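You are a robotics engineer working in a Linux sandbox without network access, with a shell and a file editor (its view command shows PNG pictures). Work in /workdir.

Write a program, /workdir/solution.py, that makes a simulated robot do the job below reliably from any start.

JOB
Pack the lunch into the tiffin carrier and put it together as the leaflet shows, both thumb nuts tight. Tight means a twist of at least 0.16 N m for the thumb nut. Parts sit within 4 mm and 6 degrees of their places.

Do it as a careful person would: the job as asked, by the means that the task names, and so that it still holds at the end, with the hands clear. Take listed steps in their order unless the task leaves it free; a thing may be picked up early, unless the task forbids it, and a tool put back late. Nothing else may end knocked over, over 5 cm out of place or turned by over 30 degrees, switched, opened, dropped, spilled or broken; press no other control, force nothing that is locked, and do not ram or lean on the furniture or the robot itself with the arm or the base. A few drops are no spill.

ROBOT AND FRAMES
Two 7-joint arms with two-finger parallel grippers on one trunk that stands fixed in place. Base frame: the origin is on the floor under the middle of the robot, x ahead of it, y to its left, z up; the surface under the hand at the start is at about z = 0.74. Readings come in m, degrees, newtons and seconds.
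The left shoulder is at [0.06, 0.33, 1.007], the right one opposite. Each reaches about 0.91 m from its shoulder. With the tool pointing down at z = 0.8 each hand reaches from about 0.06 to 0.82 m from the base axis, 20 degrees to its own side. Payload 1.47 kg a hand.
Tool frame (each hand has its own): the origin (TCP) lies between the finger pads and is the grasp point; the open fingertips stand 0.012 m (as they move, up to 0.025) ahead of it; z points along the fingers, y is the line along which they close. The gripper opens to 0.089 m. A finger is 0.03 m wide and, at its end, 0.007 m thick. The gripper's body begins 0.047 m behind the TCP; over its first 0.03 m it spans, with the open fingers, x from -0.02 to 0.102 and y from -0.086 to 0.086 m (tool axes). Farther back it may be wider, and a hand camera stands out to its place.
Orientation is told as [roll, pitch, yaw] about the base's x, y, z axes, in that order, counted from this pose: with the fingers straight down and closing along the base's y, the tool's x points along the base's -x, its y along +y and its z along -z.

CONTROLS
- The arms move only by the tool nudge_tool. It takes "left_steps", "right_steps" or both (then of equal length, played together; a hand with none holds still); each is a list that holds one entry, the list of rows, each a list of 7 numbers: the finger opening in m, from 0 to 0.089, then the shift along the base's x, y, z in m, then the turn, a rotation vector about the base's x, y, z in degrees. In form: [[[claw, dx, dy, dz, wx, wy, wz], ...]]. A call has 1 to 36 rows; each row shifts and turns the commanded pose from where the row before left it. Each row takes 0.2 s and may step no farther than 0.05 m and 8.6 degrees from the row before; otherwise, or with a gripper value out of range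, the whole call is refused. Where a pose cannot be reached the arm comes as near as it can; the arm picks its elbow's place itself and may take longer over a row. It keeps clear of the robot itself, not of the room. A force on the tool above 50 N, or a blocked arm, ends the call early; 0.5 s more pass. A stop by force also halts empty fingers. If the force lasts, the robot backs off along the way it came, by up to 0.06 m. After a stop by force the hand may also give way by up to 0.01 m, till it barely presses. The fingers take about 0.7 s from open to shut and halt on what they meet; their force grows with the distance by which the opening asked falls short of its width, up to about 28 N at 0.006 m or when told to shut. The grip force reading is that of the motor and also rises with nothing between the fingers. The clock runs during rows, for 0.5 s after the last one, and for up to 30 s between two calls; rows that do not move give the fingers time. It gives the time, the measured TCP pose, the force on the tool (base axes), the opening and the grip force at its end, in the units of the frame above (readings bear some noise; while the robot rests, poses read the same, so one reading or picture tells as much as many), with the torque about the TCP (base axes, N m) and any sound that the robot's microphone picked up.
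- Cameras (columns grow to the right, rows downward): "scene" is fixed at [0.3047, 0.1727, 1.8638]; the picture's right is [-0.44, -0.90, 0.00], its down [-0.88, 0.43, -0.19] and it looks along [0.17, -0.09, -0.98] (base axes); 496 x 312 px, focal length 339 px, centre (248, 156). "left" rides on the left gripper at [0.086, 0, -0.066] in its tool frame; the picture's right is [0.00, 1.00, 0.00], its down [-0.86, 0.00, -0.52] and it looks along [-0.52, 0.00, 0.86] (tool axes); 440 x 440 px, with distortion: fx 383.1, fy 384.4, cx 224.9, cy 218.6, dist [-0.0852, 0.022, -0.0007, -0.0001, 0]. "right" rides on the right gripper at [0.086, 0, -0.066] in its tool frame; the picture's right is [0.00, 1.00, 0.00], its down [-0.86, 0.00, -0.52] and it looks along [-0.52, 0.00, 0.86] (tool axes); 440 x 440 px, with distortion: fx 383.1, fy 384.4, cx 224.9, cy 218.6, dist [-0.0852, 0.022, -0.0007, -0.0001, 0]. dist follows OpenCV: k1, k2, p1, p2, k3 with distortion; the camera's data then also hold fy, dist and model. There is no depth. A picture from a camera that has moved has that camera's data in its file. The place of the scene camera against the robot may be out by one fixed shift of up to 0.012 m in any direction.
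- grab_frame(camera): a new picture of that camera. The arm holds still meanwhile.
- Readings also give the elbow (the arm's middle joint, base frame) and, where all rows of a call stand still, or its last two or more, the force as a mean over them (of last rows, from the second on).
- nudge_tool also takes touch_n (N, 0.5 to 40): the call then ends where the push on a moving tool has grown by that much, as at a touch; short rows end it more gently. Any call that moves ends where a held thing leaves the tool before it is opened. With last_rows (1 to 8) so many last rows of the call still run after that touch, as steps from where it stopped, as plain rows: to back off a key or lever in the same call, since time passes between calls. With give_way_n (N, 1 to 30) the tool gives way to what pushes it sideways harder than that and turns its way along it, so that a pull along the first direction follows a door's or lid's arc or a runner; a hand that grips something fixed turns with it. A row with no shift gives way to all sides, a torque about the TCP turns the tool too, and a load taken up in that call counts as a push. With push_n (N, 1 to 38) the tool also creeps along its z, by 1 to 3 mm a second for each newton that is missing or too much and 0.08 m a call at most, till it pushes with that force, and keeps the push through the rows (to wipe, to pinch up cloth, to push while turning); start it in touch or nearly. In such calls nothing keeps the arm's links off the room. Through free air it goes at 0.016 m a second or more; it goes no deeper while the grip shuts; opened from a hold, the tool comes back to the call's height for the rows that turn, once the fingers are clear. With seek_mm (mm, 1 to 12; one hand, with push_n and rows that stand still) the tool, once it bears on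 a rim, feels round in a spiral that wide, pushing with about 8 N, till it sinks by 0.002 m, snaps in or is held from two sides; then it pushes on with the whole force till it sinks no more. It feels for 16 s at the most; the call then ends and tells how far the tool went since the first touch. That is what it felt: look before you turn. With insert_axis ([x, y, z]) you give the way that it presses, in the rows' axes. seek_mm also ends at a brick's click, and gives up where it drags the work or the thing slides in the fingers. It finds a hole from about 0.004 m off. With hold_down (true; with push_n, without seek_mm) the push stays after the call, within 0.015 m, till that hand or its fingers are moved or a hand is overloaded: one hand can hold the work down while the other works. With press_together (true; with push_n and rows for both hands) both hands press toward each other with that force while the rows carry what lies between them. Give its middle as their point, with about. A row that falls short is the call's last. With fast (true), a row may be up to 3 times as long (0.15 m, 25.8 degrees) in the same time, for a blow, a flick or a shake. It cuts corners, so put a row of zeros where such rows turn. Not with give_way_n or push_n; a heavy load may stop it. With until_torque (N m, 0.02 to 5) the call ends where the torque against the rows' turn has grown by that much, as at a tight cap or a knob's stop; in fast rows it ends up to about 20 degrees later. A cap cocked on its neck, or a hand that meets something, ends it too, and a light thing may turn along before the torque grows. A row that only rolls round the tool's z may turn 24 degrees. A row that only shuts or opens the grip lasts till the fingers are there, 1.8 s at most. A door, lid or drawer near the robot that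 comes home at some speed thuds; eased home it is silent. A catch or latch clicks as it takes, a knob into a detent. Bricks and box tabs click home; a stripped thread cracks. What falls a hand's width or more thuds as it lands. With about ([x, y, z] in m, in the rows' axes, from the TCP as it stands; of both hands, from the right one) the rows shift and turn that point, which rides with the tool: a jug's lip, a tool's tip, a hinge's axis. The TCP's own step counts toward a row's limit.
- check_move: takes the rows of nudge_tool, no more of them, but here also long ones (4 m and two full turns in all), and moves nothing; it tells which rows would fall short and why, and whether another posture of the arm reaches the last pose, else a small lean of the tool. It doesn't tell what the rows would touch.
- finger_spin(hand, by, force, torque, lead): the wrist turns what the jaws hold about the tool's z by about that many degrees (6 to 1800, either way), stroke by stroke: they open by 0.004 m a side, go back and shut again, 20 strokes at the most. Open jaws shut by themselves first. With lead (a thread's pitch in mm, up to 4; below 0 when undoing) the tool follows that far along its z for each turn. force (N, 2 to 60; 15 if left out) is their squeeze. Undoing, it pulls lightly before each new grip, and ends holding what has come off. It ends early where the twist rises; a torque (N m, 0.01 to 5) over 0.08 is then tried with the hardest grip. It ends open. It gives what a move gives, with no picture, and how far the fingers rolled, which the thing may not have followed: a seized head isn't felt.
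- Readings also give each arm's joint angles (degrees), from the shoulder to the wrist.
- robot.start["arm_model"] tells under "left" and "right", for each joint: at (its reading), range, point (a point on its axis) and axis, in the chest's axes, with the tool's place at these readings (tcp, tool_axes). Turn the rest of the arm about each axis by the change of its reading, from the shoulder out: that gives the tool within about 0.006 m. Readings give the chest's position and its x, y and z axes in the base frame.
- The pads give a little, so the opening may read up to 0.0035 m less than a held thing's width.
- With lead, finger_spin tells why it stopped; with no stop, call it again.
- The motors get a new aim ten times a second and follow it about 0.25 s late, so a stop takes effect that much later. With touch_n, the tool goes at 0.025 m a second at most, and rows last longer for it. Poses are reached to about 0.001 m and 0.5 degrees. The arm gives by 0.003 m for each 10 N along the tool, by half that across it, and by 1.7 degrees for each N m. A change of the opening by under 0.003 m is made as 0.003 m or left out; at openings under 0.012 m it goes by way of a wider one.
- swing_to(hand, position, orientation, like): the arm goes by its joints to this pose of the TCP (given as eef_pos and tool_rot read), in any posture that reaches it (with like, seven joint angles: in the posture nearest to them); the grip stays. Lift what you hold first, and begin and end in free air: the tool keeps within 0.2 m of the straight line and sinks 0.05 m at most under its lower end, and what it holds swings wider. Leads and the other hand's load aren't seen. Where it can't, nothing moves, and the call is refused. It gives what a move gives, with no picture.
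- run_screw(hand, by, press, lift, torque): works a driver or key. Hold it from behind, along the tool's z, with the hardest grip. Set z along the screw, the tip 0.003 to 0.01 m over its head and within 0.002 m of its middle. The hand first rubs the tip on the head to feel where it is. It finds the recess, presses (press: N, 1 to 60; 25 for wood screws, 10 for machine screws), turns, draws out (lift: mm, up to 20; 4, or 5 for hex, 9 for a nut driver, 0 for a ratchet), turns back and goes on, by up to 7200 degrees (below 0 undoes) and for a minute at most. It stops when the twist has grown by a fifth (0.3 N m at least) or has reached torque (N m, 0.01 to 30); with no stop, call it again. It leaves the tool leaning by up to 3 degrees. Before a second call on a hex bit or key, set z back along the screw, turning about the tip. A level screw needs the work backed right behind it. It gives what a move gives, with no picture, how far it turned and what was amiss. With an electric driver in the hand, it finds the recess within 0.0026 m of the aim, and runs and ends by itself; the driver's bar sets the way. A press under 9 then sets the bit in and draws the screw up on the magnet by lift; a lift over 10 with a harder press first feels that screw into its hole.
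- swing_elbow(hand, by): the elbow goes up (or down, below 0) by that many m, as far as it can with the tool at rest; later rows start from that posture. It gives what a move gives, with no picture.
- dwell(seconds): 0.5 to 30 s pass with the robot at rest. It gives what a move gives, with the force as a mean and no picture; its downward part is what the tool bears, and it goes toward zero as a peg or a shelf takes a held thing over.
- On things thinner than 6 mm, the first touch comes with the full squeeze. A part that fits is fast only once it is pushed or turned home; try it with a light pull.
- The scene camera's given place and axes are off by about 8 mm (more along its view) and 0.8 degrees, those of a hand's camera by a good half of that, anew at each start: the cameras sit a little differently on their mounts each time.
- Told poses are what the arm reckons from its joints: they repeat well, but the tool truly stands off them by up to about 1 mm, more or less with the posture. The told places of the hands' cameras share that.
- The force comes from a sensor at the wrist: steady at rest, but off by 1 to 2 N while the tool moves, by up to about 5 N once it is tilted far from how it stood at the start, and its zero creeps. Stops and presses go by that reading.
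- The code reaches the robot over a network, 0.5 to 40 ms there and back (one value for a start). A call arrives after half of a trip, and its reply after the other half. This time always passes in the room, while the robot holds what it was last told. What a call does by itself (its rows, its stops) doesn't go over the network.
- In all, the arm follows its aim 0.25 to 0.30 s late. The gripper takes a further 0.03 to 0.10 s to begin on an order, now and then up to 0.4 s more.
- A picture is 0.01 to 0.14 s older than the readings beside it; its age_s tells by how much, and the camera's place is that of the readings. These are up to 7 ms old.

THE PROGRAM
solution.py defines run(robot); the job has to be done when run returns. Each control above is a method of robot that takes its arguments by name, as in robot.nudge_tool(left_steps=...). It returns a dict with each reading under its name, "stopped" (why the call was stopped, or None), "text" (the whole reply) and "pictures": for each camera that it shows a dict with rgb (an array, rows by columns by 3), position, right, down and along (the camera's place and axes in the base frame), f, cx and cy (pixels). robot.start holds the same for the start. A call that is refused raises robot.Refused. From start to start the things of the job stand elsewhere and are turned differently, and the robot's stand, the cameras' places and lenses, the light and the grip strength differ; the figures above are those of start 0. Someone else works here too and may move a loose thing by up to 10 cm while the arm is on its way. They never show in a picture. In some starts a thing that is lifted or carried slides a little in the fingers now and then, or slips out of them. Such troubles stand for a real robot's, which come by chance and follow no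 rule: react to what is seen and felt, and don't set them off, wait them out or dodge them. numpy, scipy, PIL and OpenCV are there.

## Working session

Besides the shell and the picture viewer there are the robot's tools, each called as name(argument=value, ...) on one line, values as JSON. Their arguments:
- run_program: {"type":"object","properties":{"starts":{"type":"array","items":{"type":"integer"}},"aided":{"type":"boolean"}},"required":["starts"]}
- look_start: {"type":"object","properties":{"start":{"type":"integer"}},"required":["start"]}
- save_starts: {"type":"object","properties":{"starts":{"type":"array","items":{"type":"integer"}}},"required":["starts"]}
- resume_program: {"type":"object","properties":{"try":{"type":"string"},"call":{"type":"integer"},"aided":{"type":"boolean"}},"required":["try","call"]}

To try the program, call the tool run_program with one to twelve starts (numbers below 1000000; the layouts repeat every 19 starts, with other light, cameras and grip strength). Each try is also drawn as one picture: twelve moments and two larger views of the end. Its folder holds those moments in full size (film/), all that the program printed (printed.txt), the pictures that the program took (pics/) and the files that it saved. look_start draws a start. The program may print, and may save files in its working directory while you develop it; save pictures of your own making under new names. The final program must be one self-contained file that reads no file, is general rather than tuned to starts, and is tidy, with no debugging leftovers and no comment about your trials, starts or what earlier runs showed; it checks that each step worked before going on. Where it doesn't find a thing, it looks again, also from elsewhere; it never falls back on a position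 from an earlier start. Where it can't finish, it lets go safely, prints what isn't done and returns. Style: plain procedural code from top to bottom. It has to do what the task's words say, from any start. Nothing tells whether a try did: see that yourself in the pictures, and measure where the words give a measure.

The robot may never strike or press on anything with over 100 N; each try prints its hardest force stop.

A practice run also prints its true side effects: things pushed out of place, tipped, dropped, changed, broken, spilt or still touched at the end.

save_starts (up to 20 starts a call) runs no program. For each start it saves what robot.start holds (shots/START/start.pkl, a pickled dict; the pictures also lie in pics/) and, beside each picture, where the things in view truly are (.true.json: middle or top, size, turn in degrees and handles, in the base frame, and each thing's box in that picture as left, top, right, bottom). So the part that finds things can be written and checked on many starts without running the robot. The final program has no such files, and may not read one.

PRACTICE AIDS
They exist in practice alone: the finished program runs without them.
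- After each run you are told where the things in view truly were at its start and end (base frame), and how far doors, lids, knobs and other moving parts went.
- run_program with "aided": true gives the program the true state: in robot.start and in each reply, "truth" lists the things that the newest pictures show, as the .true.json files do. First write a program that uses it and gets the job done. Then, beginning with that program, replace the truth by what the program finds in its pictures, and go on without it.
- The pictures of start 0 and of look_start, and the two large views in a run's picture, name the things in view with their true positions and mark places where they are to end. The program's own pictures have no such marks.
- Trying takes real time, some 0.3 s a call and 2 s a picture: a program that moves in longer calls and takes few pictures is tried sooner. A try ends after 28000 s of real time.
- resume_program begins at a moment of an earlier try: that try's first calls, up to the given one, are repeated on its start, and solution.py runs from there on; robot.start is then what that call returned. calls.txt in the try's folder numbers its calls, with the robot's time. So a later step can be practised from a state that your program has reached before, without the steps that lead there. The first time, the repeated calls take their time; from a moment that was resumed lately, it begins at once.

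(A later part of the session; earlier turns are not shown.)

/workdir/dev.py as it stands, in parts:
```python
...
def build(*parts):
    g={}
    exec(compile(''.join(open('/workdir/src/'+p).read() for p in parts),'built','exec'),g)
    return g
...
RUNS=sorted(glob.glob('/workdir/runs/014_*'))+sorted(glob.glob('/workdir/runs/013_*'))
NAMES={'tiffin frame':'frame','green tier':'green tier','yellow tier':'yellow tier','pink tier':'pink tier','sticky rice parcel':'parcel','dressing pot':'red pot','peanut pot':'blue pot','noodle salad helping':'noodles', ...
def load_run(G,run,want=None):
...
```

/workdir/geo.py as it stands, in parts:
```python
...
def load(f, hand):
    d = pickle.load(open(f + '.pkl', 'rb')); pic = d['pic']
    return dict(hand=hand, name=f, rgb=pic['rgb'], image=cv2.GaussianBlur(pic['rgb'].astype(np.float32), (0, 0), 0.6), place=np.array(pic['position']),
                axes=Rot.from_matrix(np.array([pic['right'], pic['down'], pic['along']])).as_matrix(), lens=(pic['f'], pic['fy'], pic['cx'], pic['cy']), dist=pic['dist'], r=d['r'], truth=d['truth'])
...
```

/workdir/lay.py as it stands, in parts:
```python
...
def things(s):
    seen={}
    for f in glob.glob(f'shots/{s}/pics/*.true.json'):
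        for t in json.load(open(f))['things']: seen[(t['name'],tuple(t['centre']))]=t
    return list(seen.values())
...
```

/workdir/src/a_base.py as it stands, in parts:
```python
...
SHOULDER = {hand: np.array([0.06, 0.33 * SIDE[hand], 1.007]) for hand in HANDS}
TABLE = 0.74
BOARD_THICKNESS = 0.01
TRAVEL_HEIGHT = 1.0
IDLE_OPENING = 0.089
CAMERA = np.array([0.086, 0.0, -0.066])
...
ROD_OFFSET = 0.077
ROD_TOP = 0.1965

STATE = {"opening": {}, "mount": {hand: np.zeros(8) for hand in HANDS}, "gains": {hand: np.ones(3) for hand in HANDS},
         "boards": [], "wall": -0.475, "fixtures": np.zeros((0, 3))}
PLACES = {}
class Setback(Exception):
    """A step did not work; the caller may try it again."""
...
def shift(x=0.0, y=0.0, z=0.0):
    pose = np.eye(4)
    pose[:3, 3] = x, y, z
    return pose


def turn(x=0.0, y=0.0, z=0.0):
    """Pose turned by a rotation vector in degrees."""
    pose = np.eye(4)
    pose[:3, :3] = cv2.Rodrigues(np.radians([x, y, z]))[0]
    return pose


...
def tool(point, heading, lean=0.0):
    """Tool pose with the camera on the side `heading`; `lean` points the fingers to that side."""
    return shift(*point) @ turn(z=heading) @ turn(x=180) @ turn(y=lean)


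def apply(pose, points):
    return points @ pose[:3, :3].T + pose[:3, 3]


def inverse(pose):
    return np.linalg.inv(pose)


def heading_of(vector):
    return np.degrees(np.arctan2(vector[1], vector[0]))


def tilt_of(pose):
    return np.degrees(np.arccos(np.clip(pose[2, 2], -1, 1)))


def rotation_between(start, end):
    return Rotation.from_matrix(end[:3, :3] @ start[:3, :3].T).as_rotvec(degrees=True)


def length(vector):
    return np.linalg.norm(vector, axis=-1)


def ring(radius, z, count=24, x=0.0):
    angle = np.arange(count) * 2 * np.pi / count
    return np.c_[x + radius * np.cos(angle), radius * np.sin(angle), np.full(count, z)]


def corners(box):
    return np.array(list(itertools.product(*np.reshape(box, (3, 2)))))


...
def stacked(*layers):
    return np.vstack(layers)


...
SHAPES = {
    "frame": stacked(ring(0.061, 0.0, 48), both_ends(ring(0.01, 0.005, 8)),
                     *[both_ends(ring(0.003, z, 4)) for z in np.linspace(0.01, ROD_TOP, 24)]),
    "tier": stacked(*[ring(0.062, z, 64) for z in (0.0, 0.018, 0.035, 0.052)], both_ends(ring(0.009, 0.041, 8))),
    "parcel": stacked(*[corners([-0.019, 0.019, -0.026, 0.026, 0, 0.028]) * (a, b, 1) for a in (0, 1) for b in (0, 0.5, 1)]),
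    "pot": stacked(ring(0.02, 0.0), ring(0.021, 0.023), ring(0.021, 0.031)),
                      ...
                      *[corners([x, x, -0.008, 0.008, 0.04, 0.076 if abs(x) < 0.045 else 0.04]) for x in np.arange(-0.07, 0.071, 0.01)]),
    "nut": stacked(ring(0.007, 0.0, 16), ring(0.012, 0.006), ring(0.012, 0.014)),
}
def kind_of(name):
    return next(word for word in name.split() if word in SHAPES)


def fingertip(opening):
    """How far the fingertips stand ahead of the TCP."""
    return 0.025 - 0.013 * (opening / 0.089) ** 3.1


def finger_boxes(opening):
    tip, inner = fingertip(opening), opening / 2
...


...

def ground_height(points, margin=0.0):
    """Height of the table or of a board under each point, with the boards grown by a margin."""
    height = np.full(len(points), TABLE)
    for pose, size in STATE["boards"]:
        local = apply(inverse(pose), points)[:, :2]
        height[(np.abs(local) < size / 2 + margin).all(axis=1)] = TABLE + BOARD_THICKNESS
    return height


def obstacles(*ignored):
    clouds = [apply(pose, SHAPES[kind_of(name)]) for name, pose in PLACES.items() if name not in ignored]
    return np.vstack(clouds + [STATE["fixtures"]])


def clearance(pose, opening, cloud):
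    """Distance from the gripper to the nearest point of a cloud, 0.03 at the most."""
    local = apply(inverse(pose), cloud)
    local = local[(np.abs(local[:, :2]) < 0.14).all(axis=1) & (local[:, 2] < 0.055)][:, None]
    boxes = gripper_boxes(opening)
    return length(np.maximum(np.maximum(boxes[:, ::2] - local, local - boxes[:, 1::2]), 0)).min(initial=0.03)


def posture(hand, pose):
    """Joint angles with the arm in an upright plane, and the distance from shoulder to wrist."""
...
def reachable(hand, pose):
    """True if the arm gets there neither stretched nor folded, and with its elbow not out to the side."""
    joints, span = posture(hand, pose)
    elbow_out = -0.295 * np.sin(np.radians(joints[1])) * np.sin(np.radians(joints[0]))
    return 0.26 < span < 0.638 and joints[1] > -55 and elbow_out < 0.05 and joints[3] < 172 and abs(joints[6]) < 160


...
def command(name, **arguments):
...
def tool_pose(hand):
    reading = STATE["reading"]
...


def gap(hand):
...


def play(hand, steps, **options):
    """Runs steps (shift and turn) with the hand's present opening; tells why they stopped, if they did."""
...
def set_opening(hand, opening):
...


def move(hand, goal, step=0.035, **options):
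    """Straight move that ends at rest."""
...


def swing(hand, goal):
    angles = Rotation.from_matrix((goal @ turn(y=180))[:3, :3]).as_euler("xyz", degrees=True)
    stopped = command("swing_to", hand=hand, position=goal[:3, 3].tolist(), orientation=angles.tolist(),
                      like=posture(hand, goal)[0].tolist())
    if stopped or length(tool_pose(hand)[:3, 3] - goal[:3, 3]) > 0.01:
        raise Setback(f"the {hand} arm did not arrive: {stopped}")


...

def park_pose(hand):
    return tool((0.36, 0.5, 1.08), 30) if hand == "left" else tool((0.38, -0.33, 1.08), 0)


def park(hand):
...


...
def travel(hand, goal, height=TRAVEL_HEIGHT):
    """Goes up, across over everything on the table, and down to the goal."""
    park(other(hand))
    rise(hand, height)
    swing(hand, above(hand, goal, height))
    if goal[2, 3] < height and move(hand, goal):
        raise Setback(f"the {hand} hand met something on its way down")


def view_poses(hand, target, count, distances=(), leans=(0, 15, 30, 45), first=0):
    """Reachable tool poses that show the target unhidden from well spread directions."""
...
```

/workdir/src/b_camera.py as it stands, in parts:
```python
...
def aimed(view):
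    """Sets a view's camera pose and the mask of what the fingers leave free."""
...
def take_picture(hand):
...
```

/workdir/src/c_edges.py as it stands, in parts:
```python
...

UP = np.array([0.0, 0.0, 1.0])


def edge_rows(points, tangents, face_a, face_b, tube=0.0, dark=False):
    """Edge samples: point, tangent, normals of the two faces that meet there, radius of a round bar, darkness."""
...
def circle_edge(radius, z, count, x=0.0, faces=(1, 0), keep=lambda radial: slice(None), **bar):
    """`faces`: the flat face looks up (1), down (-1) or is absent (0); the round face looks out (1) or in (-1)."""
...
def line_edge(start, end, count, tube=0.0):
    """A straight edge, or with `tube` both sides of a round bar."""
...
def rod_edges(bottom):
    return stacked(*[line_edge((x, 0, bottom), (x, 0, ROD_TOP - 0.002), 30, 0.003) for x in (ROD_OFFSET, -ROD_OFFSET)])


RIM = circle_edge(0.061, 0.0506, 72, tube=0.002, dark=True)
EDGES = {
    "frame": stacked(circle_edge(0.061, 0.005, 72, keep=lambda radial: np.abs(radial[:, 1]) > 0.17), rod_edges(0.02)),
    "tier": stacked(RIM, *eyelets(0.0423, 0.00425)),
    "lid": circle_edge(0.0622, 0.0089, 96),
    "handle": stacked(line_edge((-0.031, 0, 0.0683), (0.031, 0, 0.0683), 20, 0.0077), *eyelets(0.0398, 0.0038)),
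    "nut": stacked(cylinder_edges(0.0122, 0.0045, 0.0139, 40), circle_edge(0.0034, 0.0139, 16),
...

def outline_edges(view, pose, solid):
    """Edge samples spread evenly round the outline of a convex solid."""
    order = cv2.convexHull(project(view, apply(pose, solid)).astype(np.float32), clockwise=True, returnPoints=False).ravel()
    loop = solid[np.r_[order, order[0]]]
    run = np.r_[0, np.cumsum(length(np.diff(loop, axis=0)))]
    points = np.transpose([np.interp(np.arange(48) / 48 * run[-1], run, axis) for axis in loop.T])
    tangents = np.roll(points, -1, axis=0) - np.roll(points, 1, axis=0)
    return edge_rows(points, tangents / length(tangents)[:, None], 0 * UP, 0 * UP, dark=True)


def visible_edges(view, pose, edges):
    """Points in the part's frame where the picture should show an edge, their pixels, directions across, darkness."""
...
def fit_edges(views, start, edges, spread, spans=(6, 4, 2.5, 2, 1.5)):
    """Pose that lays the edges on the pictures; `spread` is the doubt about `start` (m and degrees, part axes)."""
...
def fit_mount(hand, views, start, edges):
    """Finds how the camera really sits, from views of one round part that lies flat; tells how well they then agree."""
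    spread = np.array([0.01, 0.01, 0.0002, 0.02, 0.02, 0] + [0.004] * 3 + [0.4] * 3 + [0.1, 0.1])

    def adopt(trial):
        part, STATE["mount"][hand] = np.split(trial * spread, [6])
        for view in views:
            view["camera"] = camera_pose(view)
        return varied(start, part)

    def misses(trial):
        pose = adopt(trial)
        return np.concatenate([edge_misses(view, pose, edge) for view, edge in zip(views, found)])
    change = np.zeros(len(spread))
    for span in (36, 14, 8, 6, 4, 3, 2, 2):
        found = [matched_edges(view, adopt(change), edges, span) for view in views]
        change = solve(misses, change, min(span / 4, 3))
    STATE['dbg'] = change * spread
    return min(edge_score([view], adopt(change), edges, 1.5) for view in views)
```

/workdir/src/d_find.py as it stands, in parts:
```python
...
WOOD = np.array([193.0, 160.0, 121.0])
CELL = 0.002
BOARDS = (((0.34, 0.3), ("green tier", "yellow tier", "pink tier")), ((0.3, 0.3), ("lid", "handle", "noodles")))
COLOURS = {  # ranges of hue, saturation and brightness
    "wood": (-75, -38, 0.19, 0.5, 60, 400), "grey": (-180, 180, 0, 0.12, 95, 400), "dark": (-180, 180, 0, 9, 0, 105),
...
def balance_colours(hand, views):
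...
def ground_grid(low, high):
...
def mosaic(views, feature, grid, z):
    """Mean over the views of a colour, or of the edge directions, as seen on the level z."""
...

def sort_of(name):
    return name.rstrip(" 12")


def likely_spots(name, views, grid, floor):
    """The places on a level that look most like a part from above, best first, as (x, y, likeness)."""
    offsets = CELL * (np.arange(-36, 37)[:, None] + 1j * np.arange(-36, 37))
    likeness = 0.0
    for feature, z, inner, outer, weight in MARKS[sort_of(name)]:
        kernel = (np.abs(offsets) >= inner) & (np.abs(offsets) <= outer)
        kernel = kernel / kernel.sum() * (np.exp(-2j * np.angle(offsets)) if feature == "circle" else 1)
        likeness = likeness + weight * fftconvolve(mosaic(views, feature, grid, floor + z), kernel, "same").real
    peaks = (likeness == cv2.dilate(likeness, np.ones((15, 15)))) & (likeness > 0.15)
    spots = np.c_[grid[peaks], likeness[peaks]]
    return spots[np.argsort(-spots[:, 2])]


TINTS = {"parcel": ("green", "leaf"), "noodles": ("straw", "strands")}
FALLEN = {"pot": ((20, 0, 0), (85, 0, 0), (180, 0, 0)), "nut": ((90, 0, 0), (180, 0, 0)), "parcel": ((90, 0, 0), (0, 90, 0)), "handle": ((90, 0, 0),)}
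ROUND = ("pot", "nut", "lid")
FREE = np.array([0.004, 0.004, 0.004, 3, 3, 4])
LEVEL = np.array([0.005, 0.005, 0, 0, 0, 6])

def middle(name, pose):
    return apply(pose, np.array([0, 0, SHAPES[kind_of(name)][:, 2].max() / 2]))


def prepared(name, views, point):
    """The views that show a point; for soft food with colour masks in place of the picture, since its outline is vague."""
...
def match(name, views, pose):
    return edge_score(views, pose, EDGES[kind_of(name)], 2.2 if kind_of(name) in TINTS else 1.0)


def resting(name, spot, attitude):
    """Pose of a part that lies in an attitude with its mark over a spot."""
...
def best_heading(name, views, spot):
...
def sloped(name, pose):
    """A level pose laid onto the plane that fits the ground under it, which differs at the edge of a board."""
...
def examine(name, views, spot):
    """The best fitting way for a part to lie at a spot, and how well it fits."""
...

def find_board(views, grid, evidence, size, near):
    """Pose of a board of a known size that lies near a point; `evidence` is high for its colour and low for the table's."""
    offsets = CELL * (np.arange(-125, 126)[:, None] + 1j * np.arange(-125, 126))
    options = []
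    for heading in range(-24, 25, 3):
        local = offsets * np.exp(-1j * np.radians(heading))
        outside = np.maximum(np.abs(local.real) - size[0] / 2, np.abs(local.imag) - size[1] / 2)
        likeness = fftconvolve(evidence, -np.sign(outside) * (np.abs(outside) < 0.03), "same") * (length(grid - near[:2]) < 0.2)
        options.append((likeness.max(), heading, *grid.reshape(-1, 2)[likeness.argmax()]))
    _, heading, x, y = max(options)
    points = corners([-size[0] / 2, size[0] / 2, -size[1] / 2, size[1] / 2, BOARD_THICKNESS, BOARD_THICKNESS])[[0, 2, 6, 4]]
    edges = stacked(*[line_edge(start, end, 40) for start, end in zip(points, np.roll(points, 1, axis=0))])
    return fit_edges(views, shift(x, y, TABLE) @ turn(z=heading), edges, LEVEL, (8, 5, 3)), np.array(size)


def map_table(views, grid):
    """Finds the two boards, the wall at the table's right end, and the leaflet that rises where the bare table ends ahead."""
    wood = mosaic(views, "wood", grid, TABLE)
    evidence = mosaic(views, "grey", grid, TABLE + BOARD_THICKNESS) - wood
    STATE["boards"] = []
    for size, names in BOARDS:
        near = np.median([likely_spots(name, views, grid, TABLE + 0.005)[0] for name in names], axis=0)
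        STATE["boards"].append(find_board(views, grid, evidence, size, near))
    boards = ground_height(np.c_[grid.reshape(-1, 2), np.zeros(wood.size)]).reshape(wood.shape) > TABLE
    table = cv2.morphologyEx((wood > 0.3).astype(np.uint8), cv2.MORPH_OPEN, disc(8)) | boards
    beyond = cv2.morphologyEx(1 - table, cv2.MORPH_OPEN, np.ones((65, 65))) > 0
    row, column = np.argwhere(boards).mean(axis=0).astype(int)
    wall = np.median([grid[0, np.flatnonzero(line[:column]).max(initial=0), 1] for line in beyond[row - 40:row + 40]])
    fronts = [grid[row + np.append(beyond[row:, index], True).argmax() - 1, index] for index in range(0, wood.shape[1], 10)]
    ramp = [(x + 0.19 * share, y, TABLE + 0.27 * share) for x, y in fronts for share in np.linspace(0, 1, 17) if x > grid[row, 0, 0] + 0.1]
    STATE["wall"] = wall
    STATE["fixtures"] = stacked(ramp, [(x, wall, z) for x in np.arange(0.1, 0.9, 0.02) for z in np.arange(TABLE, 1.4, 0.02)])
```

View /workdir/v/m.png

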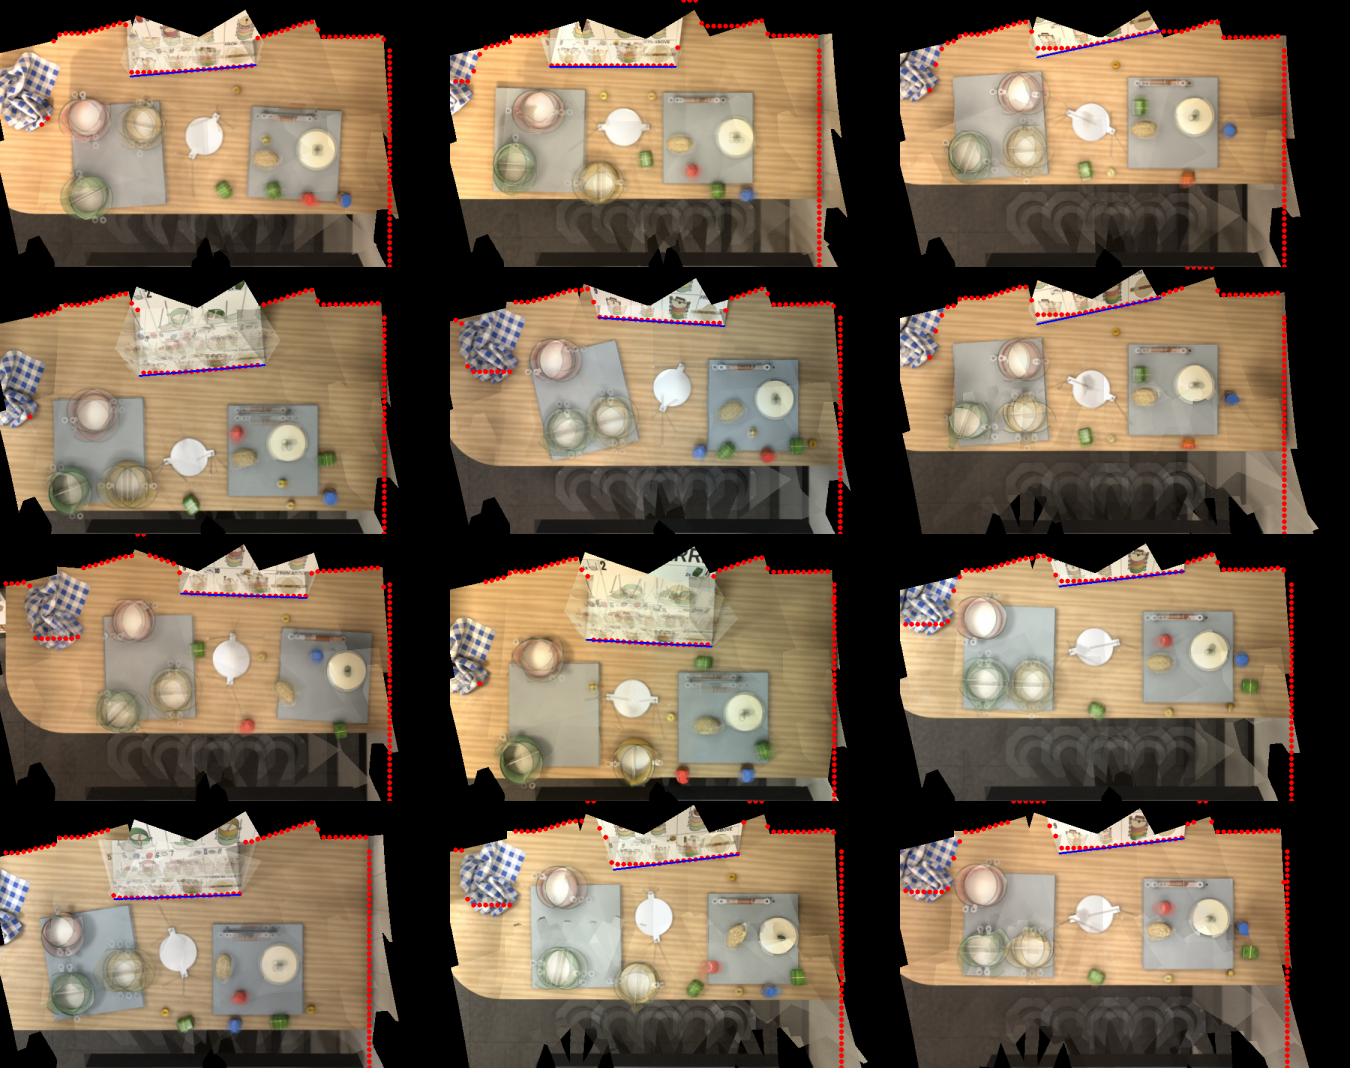

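```bash
cd /workdir && python - <<'E'
import pickle
s=pickle.load(open('shots/0/start.pkl','rb'))
for h in('left','right'): print([j['range'] for j in s['arm_model'][h]['joints']] if 'joints' in s['arm_model'][h] else s['arm_model'][h].keys())
import numpy as np
for k in range(19):
    s=pickle.load(open(f'shots/{k}/start.pkl','rb')); print(k,np.round(s['left_eef_pos'],2),np.round(s['right_eef_pos'],2),end=' | ')
E
cat runs/011_start7/printed.txt | cut -c1-260 | head -30
```

```text
dict_keys(['at', 'range', 'point', 'axis', 'slides', 'tcp', 'tool_axes'])
dict_keys(['at', 'range', 'point', 'axis', 'slides', 'tcp', 'tool_axes'])
0 [0.41 0.21 1.04] [ 0.54 -0.24  1.  ] | 1 [0.44 0.14 1.02] [ 0.46 -0.31  1.01] | 2 [0.45 0.1  0.99] [ 0.39 -0.25  1.05] | 3 [0.39 0.25 1.1 ] [ 0.38 -0.09  1.09] | 4 [0.48 0.36 1.02] [ 0.46 -0.08  1.04] | 5 [0.4  0.23 1.05] [ 0.61 -0.23  0.99] | 6 [0.42 0.18 1.02] [ 0.43 -0.16  1.  ] | 7 [0.44 0.14 1.05] [ 0.41 -0.21  1.07] | 8 [0.43 0.17 1.04] [ 0.37 -0.11  1.08] | 9 [0.39 0.04 1.1 ] [ 0.38 -0.27  1.09] | 10 [0.47 0.26 1.02] [ 0.39 -0.05  1.09] | 11 [0.39 0.07 1.07] [ 0.43 -0.24  1.08] | 12 [0.36 0.29 1.1 ] [ 0.38 -0.08  1.06] | 13 [0.43 0.16 1.  ] [ 0.43 -0.17  1.03] | 14 [0.42 0.2  1.08] [ 0.55 -0.25  0.99] | 15 [0.38 0.27 1.1 ] [ 0.44 -0.14  1.05] | 16 [0.41 0.22 1.09] [ 0.35 -0.17  1.09] | 17 [0.37 0.28 1.08] [ 0.45 -0.11  0.99] | 18 [0.42 0.33 1.05] [ 0.45 -0.13  1.04] | swing right [ -1. -43.   0. 148.   0.  76.  89.] 0.305 -> [-2.5, -43.6, 0.8, 147.8, 0.6, 75.5, 87.9] dt 2.6 None [ 0.0001 -0.0004 -0.0001]
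shut 357.4 [ 0.3238 -0.3356  0.7689] [-0.2, -0.1, 90.1] q7 87.4 gap 0.0232 22.7 ([0.3, -0.3, 0.8], [0.07, 0.05, 0.01]) [('frame', [0.504, 0.111, 0.838], -88.0, 0), ('b nut', [0.634, 0.225, 0.747], 141.0, 0), ('b nut', [0.324, -0.336, 0.747], 106.0, 0)] None
swing right [ 39.  20.   0.  83.   0.  78. -53.] 0.564 -> [36.4, 19.9, 3.6, 82.6, -1.3, 77.5, -52.1] dt 3.6 None [-0.0003  0.0003 -0.0004]
above 365.6 [0.5062 0.0337 0.9753] [0.0, -0.1, -88.0] q7 -51.9 gap 0.0232 22.6 ([0.5, -0.4, 0.1], [0.07, 0.09, 0.0]) [('frame', [0.504, 0.111, 0.838], -88.0, 0), ('b nut', [0.634, 0.225, 0.747], 141.0, 0), ('b nut', [0.506, 0.034, 0.953], -72.0, 0)] None
touch 369.5 [0.5073 0.0336 0.9597] [0.0, -0.1, -88.0] q7 -51.9 gap 0.0232 23.3 ([0.2, -0.3, 0.0], [0.05, 0.05, -0.01]) [('frame', [0.504, 0.111, 0.838], -88.0, 0), ('b nut', [0.634, 0.225, 0.747], 141.0, 0), ('b nut', [0.507, 0.034, 0.938], -72.0, 0)] None
spin 431.3 [0.5071 0.0337 0.9574] [0.3, 0.2, 51.3] q7 165.2 gap 0.0356 0.0 ([0.3, -0.3, -0.1], [0.06, 0.06, -0.01]) [('frame', [0.504, 0.11, 0.838], -87.0, 0), ('b nut', [0.634, 0.225, 0.747], 141.0, 0), ('b nut', [0.508, 0.033, 0.933], -113.0, 0)] None
time_s: 431.3
left_eef_pos: [0.4001, 0.4201, 1.0203]
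left_tool_rot: [0.1, 0.2, 179.9]
left_ft_force: [0.3, 0.3, 0.3]
left_mean force: [0.3, 0.25, 0.37]
left_moment: [-0.05, 0.05, 0.0]
left_finger_gap: 0.0181
left_grip_force: 0.1
left_joint angles: [-15.1, -24.8, 0.1, 132.1, 0.2, 72.5, -15.1]
left_elbow: [-0.0121, 0.31, 1.295]
right_eef_pos: [0.5071, 0.0337, 0.9574]
right_tool_rot: [0.3, 0.2, 51.3]
right_ft_force: [0.3, -0.3, -0.1]
right_mean force: [0.43, -0.53, 0.05]
right_moment: [0.06, 0.06, -0.01]
right_finger_gap: 0.0356
right_grip_force: 0.0
right_joint angles: [46.8, 21.5, -9.4, 90.8, 4.0, 68.3, 165.2]
right_elbow: [0.173, -0.223, 1.2609]
chest position: [0.0001, -0.0, 1.0071]
chest axes: [[1.0, 0.0, 0.0], [0.0, 1.0, 0.0], [0.0, 0.0, 1.0]]
fingers rolled: 1120.0
strokes: 7
[{'name': 'thumb nut', 'centre': [0.634, 0.225, 0.747], 'size': [0.024, 0.024, 0.014], 'yaw': 141.0, 'tilt': 0, 'foot_top_z': [0.74, 0.754]}, {'name': 'thumb nut', 'centre': [0.508, 0.033, 0.933], 'size': [0.024, 0.024, 0.014], 'yaw': -113.0, 'tilt': 0, 'foot_
```

```bash
cd /workdir && python - <<'E'
import pickle
s=pickle.load(open('shots/0/start.pkl','rb'))
for h in('left','right'): print(s['arm_model'][h]['range'])
E
grep -E "^spin|stopped|twist|fingers rolled" runs/011_start7/printed.txt | cut -c1-200 | tail -12; grep finger_spin runs/011_start7/calls.txt | cut -c1-330
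```

```text
[[-175.0, 175.0], [-116.0, 118.0], [-175.0, 175.0], [-3.0, 181.0], [-175.0, 175.0], [-95.0, 178.0], [-175.0, 175.0]]
[[-175.0, 175.0], [-116.0, 118.0], [-175.0, 175.0], [-3.0, 181.0], [-175.0, 175.0], [-95.0, 178.0], [-175.0, 175.0]]
spin 431.3 [0.5071 0.0337 0.9574] [0.3, 0.2, 51.3] q7 165.2 gap 0.0356 0.0 ([0.3, -0.3, -0.1], [0.06, 0.06, -0.01]) [('frame', [0.504, 0.11, 0.838], -87.0, 0), ('b nut', [0.634, 0.225, 0.747], 141.0, 
fingers rolled: 1120.0
spin 500.2 [0.5079 0.0319 0.9539] [0.8, -0.7, 61.0] q7 155.8 gap 0.0356 0.0 ([0.3, -0.5, 0.2], [0.08, 0.07, -0.03]) [('frame', [0.504, 0.109, 0.838], -87.0, 0), ('b nut', [0.634, 0.225, 0.747], 141.0,
fingers rolled: 1070.0
spin 533.6 [0.5087 0.0309 0.9541] [-0.9, 0.2, -125.7] q7 -11.4 gap 0.0356 0.0 ([0.3, -0.6, 0.2], [0.09, 0.05, -0.03]) [('frame', [0.504, 0.108, 0.838], -86.0, 0), ('b nut', [0.634, 0.225, 0.747], 141.
fingers rolled: 232.0
stopped: the twist at the wrist rose to the torque asked for
291 431.3 s finger_spin
293 500.2 s finger_spin
295 533.6 s finger_spin
```

```bash
cd /workdir && grep -hE "^shut0\.0|^up|left the|^down" runs/00[5-9]_start7/printed.txt | sed -E 's/\(\[[^)]*\]\) \[\[.*\]\]//' | cut -c1-150 | head -50; grep -h "left the" -r runs/*/printed.txt runs/*/calls.txt | cut -c1-400 | head -3
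```

```text
down [0.3511 0.5343 0.8026] ([0.2, 0.0, 1.3], [-0.04, 0.02, 0.0])
up 0.006 ([0.1, 0.2, -0.8], [0.06, 0.01, 0.0]) [{'name': 'green tier', 'centre': [0.351, 0.474, 0.872], 'size': [0.172, 0.126, 0.052], 'yaw': 179.0, '
up [0.3513 0.4125 1.015 ] gap 0.006 22.1  None
shut0.058 [0.391  0.0262 0.7715] gap 0.058 0.1  None
shut0.055 [0.391  0.0262 0.7714] gap 0.0547 0.1  None
shut0.052 [0.391  0.0262 0.7715] gap 0.0519 0.2  None
shut0.049 [0.391  0.0262 0.7717] gap 0.0504 4.2  None
up [0.3908 0.0266 0.999 ] gap 0.0504 4.4  None
down [0.5065 0.1369 0.7862] gap 0.0504 3.8  stopped in row 15 (right hand): the force on the tool changed by as mu
shut0.058 [ 0.6168 -0.0869  0.7715] gap 0.0584 0.0  None
shut0.055 [ 0.6168 -0.0868  0.7715] gap 0.0552 0.0  None
shut0.052 [ 0.6168 -0.0868  0.7716] gap 0.0524 0.1  None
shut0.049 [ 0.6168 -0.0868  0.7718] gap 0.0504 4.8  None
up [ 0.6171 -0.0871  0.9997] gap 0.0504 4.2  None
down [0.5042 0.0802 0.7861] gap 0.0504 4.5  stopped in row 14 (right hand): the force on the tool changed by as mu
up [0.3405 0.24   1.015 ] gap 0.006 22.2  None
shut0.043 [ 0.4932 -0.0364  0.7847] gap 0.0433 0.0  None
shut0.04 [ 0.4932 -0.0363  0.785 ] gap 0.0416 22.4  None
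shut0.037 [ 0.4932 -0.0363  0.785 ] gap 0.0416 21.9  None
down [0.5036 0.1404 0.8351] gap 0.0416 22.4  stopped in row 15 (right hand): the force on the tool changed by as mu
shut0.043 [ 0.6176 -0.2169  0.7796] gap 0.0428 0.0  None
shut0.04 [ 0.6176 -0.2169  0.7798] gap 0.0416 22.0  None
shut0.037 [ 0.6176 -0.2169  0.7798] gap 0.0416 22.4  None
down [0.5057 0.0836 0.84  ] gap 0.0416 22.0  stopped in row 12 (right hand): the force on the tool changed by as mu
up [0.4706 0.396  1.0147] gap 0.006 22.3  None
shut0.056 [ 0.42   -0.065   0.7788] gap 0.056 0.0  None
shut0.053 [ 0.42   -0.065   0.7788] gap 0.0532 0.0  None
shut0.05 [ 0.42   -0.065   0.7791] gap 0.0517 3.9  stopped in row 3 (right hand): the held thing left the tool; the comma
shut0.047 [ 0.42   -0.065   0.7793] gap 0.0496 6.7  None
up [ 0.4199 -0.065   1.0298] gap 0.0496 7.7  None
down [0.5052 0.1113 0.8773] gap 0.0496 9.0  stopped in row 19 (right hand): the force on the tool changed by as mu
up [ 0.4591 -0.2303  1.0294] gap 0.0209 23.0  None
down [0.5037 0.1111 0.9257] gap 0.0209 22.5  stopped in row 12 (right hand): the force on the tool changed by as mu
up [ 0.5649 -0.1297  1.0301] gap 0.0155 22.5  None
down [0.5042 0.1107 0.9651] gap 0.0155 23.0  stopped in row 33 (right hand): the force on the tool changed by as mu
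shut0.05 [ 0.42   -0.065   0.7791] gap 0.0517 3.9 ([0.2, -0.4, 0.4], [0.07, 0.06, 0.01]) [[([0.42, -0.065, 0.765], 90.0, 0)]] stopped in row 3 (right hand): the held thing left the tool; the comma
```

```bash
cd /workdir && python - <<'E'
s=open('src/a_base.py').read()
s=s.replace('"boards": [], "wall"','"packed": {}, "boards": [], "wall"')
s=s.replace('''    "nut": stacked(ring(0.007, 0.0, 16), ring(0.012, 0.006), ring(0.012, 0.014)),''','''    "nut": stacked(ring(0.007, 0.0, 16), ring(0.012, 0.0045), ring(0.012, 0.014)),''')
s=s.replace('''def fingertip(opening):''','''def sort_of(name):
    return name.rstrip(" 12")


def middle(name, pose):
    return apply(pose, SHAPES[kind_of(name)][:, 2].max() / 2 * UP)


def cloud_of(name):
    return apply(PLACES[name], SHAPES[kind_of(name)])


def top_part():
    """The uppermost round part of the carrier as it stands."""
    return ["frame", *[name for name in STATE["packed"] if kind_of(name) in ("tier", "lid")]][-1]


def fingertip(opening):''')
s=s.replace('ROD_TOP = 0.1965\n','ROD_TOP = 0.1965\nUP = np.array([0.0, 0.0, 1.0])\n')
i=s.index('def ground_height'); j=s.index('def clearance')
s=s[:i]+'''def ground_height(points, margin=0.0):
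    """Height of what bears a thing at each point (table, board or the carrier's top), with the boards grown by a margin."""
    height = np.full(len(points), TABLE)
    for pose, size in STATE["boards"]:
        local = apply(inverse(pose), points)[:, :2]
        height[(np.abs(local) < size / 2 + margin).all(axis=1)] = TABLE + BOARD_THICKNESS
    if STATE["packed"]:
        top = PLACES[top_part()]
        height[length(points[:, :2] - top[:2, 3]) < 0.062] = top[2, 3] + (0.013 if top_part() == "lid" else 0.007)
    return height


def obstacles(*ignored):
    return np.vstack([cloud_of(name) for name in PLACES if name not in ignored] + [STATE["fixtures"]])


'''+s[j:]
s=s.replace('''    """True if the arm gets there neither stretched nor folded, and with its elbow not out to the side."""''','''    """True if the arm gets there neither stretched nor folded, and with its elbow off the wall."""''')
s=s.replace('''    return 0.26 < span < 0.638 and joints[1] > -55 and elbow_out < 0.05 and joints[3] < 172 and abs(joints[6]) < 160''',
'''    elbow_room = min(0.15, -0.455 - STATE["wall"]) if hand == "right" else 0.15
    return 0.25 < span < 0.638 and joints[1] > -55 and elbow_out < elbow_room and joints[3] < 172 and abs(joints[6]) < 160''')
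i=s.index('def swing('); j=s.index('def park_pose')
s=s[:i]+'''def settle(hand, goal):
    """Moves to a pose as exactly as the arm can."""
    for _ in range(4):
        if move(hand, goal, step=0.02):
            raise Setback(f"the {hand} hand met something")
        play(hand, [np.zeros(6)])
        if length(tool_pose(hand)[:3, 3] - goal[:3, 3]) < 0.0004 and length(rotation_between(tool_pose(hand), goal)) < 0.25:
            return


def swing(hand, goal):
    angles = Rotation.from_matrix((goal @ turn(y=180))[:3, :3]).as_euler("xyz", degrees=True)
    stopped = command("swing_to", hand=hand, position=goal[:3, 3].tolist(), orientation=angles.tolist(),
                      like=posture(hand, goal)[0].tolist())
    if length(tool_pose(hand)[:3, 3] - goal[:3, 3]) > 0.01:
        raise Setback(f"the {hand} arm did not arrive: {stopped}")


def above(hand, pose, height):
    """The pose raised to a height, and moved toward the shoulder or away from it if the arm needs that."""
    raised = shift(z=max(0.0, height - pose[2, 3])) @ pose
    outward = (raised[:3, 3] - SHOULDER[hand]) * (1, 1, 0)
    options = (shift(*(way * outward / length(outward))) @ raised for way in sorted(np.arange(-30, 31) * 0.005, key=abs))
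    return next((option for option in options if reachable(hand, option)), raised)


def rise(hand, height=TRAVEL_HEIGHT):
    for level in (tool_pose(hand)[2, 3] + 0.04, tool_pose(hand)[2, 3] + 0.12, height):
        if tool_pose(hand)[2, 3] < height - 0.005:
            move(hand, above(hand, tool_pose(hand), min(level, height)))


'''+s[j:]
s=s.replace('''    if goal[2, 3] < height and move(hand, goal):
        raise''','''    if goal[2, 3] < height and move(hand, goal):
        raise''')
open('src/a_base.py','w').write(s)

s=open('src/c_edges.py').read()
s=s.replace('UP = np.array([0.0, 0.0, 1.0])\n\n\n','').replace("    STATE['dbg'] = change * spread\n","")
s=s.replace('''    return stacked(*[line_edge((x, 0, bottom), (x, 0, ROD_TOP - 0.002), 30, 0.003) for x in (ROD_OFFSET, -ROD_OFFSET)])
''','''    count = int((ROD_TOP - bottom) / 0.005) + 4
    return stacked(*[edge for x in (ROD_OFFSET, -ROD_OFFSET) for edge in (
        line_edge((x, 0, bottom), (x, 0, ROD_TOP - 0.001), count, 0.003), circle_edge(0.003, ROD_TOP, 12, x))])
''')
s=s.replace('''def outline_edges(''','''def edges_of(name):
    """The edges of a part; for the frame, what shows of its rods together with the parts that lie uppermost on it."""
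    if name != "frame" or not STATE["packed"]:
        return EDGES[kind_of(name)]
    shown = {top_part(), "handle"} & set(STATE["packed"])
    parts = [EDGES[kind_of(part)] + np.eye(14)[2] * SEATS[part] for part in sorted(shown)]
    return stacked(rod_edges(bare_rods()), *parts)


def bare_rods():
    """The height from which the rods stand free."""
    return max([0.02] + [SEATS[name] + 0.044 for name in STATE["packed"] if kind_of(name) in ("tier", "handle")])


def outline_edges(''')
open('src/c_edges.py','w').write(s)

s=open('src/a_base.py').read()
s=s.replace('''
STATE = {''','''SEATS = {  # the parts in the leaflet's order, with the height of each one's underside over that of the frame
    "green tier": 0.005, "parcel 1": 0.012, "parcel 2": 0.012, "yellow tier": 0.053, "red pot": 0.06, "blue pot": 0.06,
    "pink tier": 0.101, "noodles": 0.108, "lid": 0.147, "handle": 0.143, "nut 1": 0.183, "nut 2": 0.183}

STATE = {''')
open('src/a_base.py','w').write(s)

s=open('src/d_find.py').read()
s=s.replace('''def sort_of(name):
    return name.rstrip(" 12")


''','').replace('''def middle(name, pose):
    return apply(pose, np.array([0, 0, SHAPES[kind_of(name)][:, 2].max() / 2]))


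''','')
s=s.replace("EDGES[kind_of(name)]","edges_of(name)")
i=s.index('BOARDS = '); j=s.index('\n',i)
s=s[:i]+'BOARD_SIZES = ((0.34, 0.3), (0.3, 0.3))'+s[j:]
i=s.index('def find_board'); j=s.index('    boards = ground_height')
s=s[:i]+'''def find_boards(views, grid, evidence):
    """Pose and size of each board; `evidence` is high for their colour and low for the table's."""
    offsets = CELL * (np.arange(-125, 126)[:, None] + 1j * np.arange(-125, 126))
    options, boards = [], []
    for size, heading in itertools.product(BOARD_SIZES, range(-24, 25, 3)):
        local = offsets * np.exp(-1j * np.radians(heading))
        outside = np.maximum(np.abs(local.real) - size[0] / 2, np.abs(local.imag) - size[1] / 2)
        likeness = fftconvolve(evidence, -np.sign(outside) * (np.abs(outside) < 0.03), "same")
        peaks = likeness == cv2.dilate(likeness, np.ones((101, 101)))
        options += [(value, size, shift(*spot, TABLE) @ turn(z=heading)) for value, spot in zip(likeness[peaks], grid[peaks])]
    for _ in BOARD_SIZES:
        _, size, pose = max(options, key=lambda option: option[0])
        options = [option for option in options if option[1] != size and length(option[2][:3, 3] - pose[:3, 3]) > 0.28]
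        points = corners([-size[0] / 2, size[0] / 2, -size[1] / 2, size[1] / 2, BOARD_THICKNESS, BOARD_THICKNESS])[[0, 2, 6, 4]]
        edges = stacked(*[line_edge(start, end, 40) for start, end in zip(points, np.roll(points, 1, axis=0))])
        boards.append((fit_edges(views, pose, edges, LEVEL, (8, 5, 3)), np.array(size)))
    return boards


def map_table(views):
    """Finds the two boards, the wall at the table's right end, and the leaflet that rises where the bare table ends ahead."""
    grid = ground_grid(*TABLE_AREA)
    wood = mosaic(views, "wood", grid, TABLE)
    STATE["boards"] = find_boards(views, grid, mosaic(views, "grey", grid, TABLE + BOARD_THICKNESS) - wood)
'''+s[j:]
s=s.replace('CELL = 0.002\n','CELL = 0.002\nTABLE_AREA = ((0.16, -0.75), (1.05, 0.75))\n')
s+='''

def vacant(spot, name):
    """True if no other known part lies at a spot, or only the carrier that the part may have got into."""
    others = [other for other in PLACES if other != name and other not in STATE["packed"] and other != "frame"]
    others += [other for other in STATE["packed"] if sort_of(other) == sort_of(name)]
    return all(cv2.pointPolygonTest(cv2.convexHull(cloud_of(other)[:, :2].astype(np.float32)), spot[:2].tolist(), False) < 0 for other in others)


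def locate(name, views, area, floor=TABLE + 0.005):
    """Searches an area for a part and notes its pose; tells whether it was found."""
    spots = [spot for spot in likely_spots(name, views, ground_grid(*area), floor) if vacant(spot, name)]
    fits = [(None, 0.0)]
    for x, y, likeness in spots[:3]:
        pose, score = examine(name, views, np.array([x, y, ground_height(np.array([[x, y, 0]]))[0]]))
        fits.append((pose, score + 0.15 * min(likeness, 1) if score > 0.45 else 0.0))
        if fits[-1][1] > 0.75:
            break
    pose, score = max(fits, key=lambda fit: fit[1])
    if score > 0.58:
        PLACES[name] = pose
    return score > 0.58


def area_round(point, reach):
    return point[:2] - reach, point[:2] + reach
'''
open('src/d_find.py','w').write(s)
E
cat > src/e_look.py <<'E'


# ---------------------------------------------------------------- looking round

SURVEY = {  # places of the camera over the table: x, y, heading, lean
    "left": ((0.55, 0.5, 19, 10), (0.55, 0.31, -2, 10), (0.55, 0.12, -23, 10), (0.72, 0.12, -18, 26), (0.72, 0.31, -2, 26), (0.72, 0.5, 14, 26)),
    "right": ((0.58, 0.02, 34, 5), (0.58, -0.15, 19, 5), (0.52, -0.24, 90, 5), (0.56, -0.3, 3, 10),
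              (0.72, -0.3, 3, 26), (0.72, -0.13, 17, 26), (0.72, 0.04, 29, 26))}
SEARCH_ORDER = ("green tier", "pink tier", "yellow tier", "lid", "frame", "handle", "noodles",
                "parcel 1", "parcel 2", "blue pot", "red pot", "nut 1", "nut 2")


def pictures_from(hand, poses):
    views = []
    for pose in poses:
        travel(hand, pose)
        views.append(take_picture(hand))
    return views


def survey(offset=0.0):
    return [view for hand in HANDS for view in pictures_from(
        hand, [tool((x + offset, y + offset, 1.17), heading, lean) @ shift(*-CAMERA) for x, y, heading, lean in SURVEY[hand]])]


def calibrate(hand, views):
    """Measures how a hand's camera sits, on a tier or the lid that stands level, handy and away from the rods."""
    grid, options = ground_grid(*TABLE_AREA), []
    rods = likely_spots("frame", views, grid, TABLE + 0.005)[:1, :2]
    for name in ("green tier", "yellow tier", "pink tier", "lid"):
        for x, y, likeness in likely_spots(name, views, grid, TABLE + 0.005)[:1]:
            inner, outer = (ground_height(np.array([[x, y, 0]]), margin)[0] for margin in (-0.02, 0.075))
            awkward = abs(length(SHOULDER[hand][:2] - (x, y)) - 0.48) + (inner != outer) + 0.3 * (length(rods - (x, y)) < 0.24).any()
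            options.append((awkward - min(likeness, 0.9), name, x, y, inner))
    for _, name, *spot in sorted(options)[:2]:
        pose, edges = shift(*spot), EDGES["lid"] if name == "lid" else RIM
        poses = view_poses(hand, apply(pose, edges[:, :3].mean(axis=0)), 8, (0.18, 0.36), (-10, 5, 20, 35, 45))
        close = pictures_from(hand, poses)
        showing = [view for view in views if len(visible_edges(view, pose, edges)[0]) > 0.7 * len(edges)]
        if fit_mount(hand, close + showing, pose, edges) > 0.55:
            return
        STATE["mount"][hand] = np.zeros(8)
    raise Setback(f"the {hand} camera could not be measured")


def find_loose_parts(views):
    """Finds afresh all that is not packed; a part may also have dropped onto the carrier."""
    loose = [name for name in SEARCH_ORDER if name not in STATE["packed"] and (name != "frame" or not STATE["packed"])]
    for name in loose:
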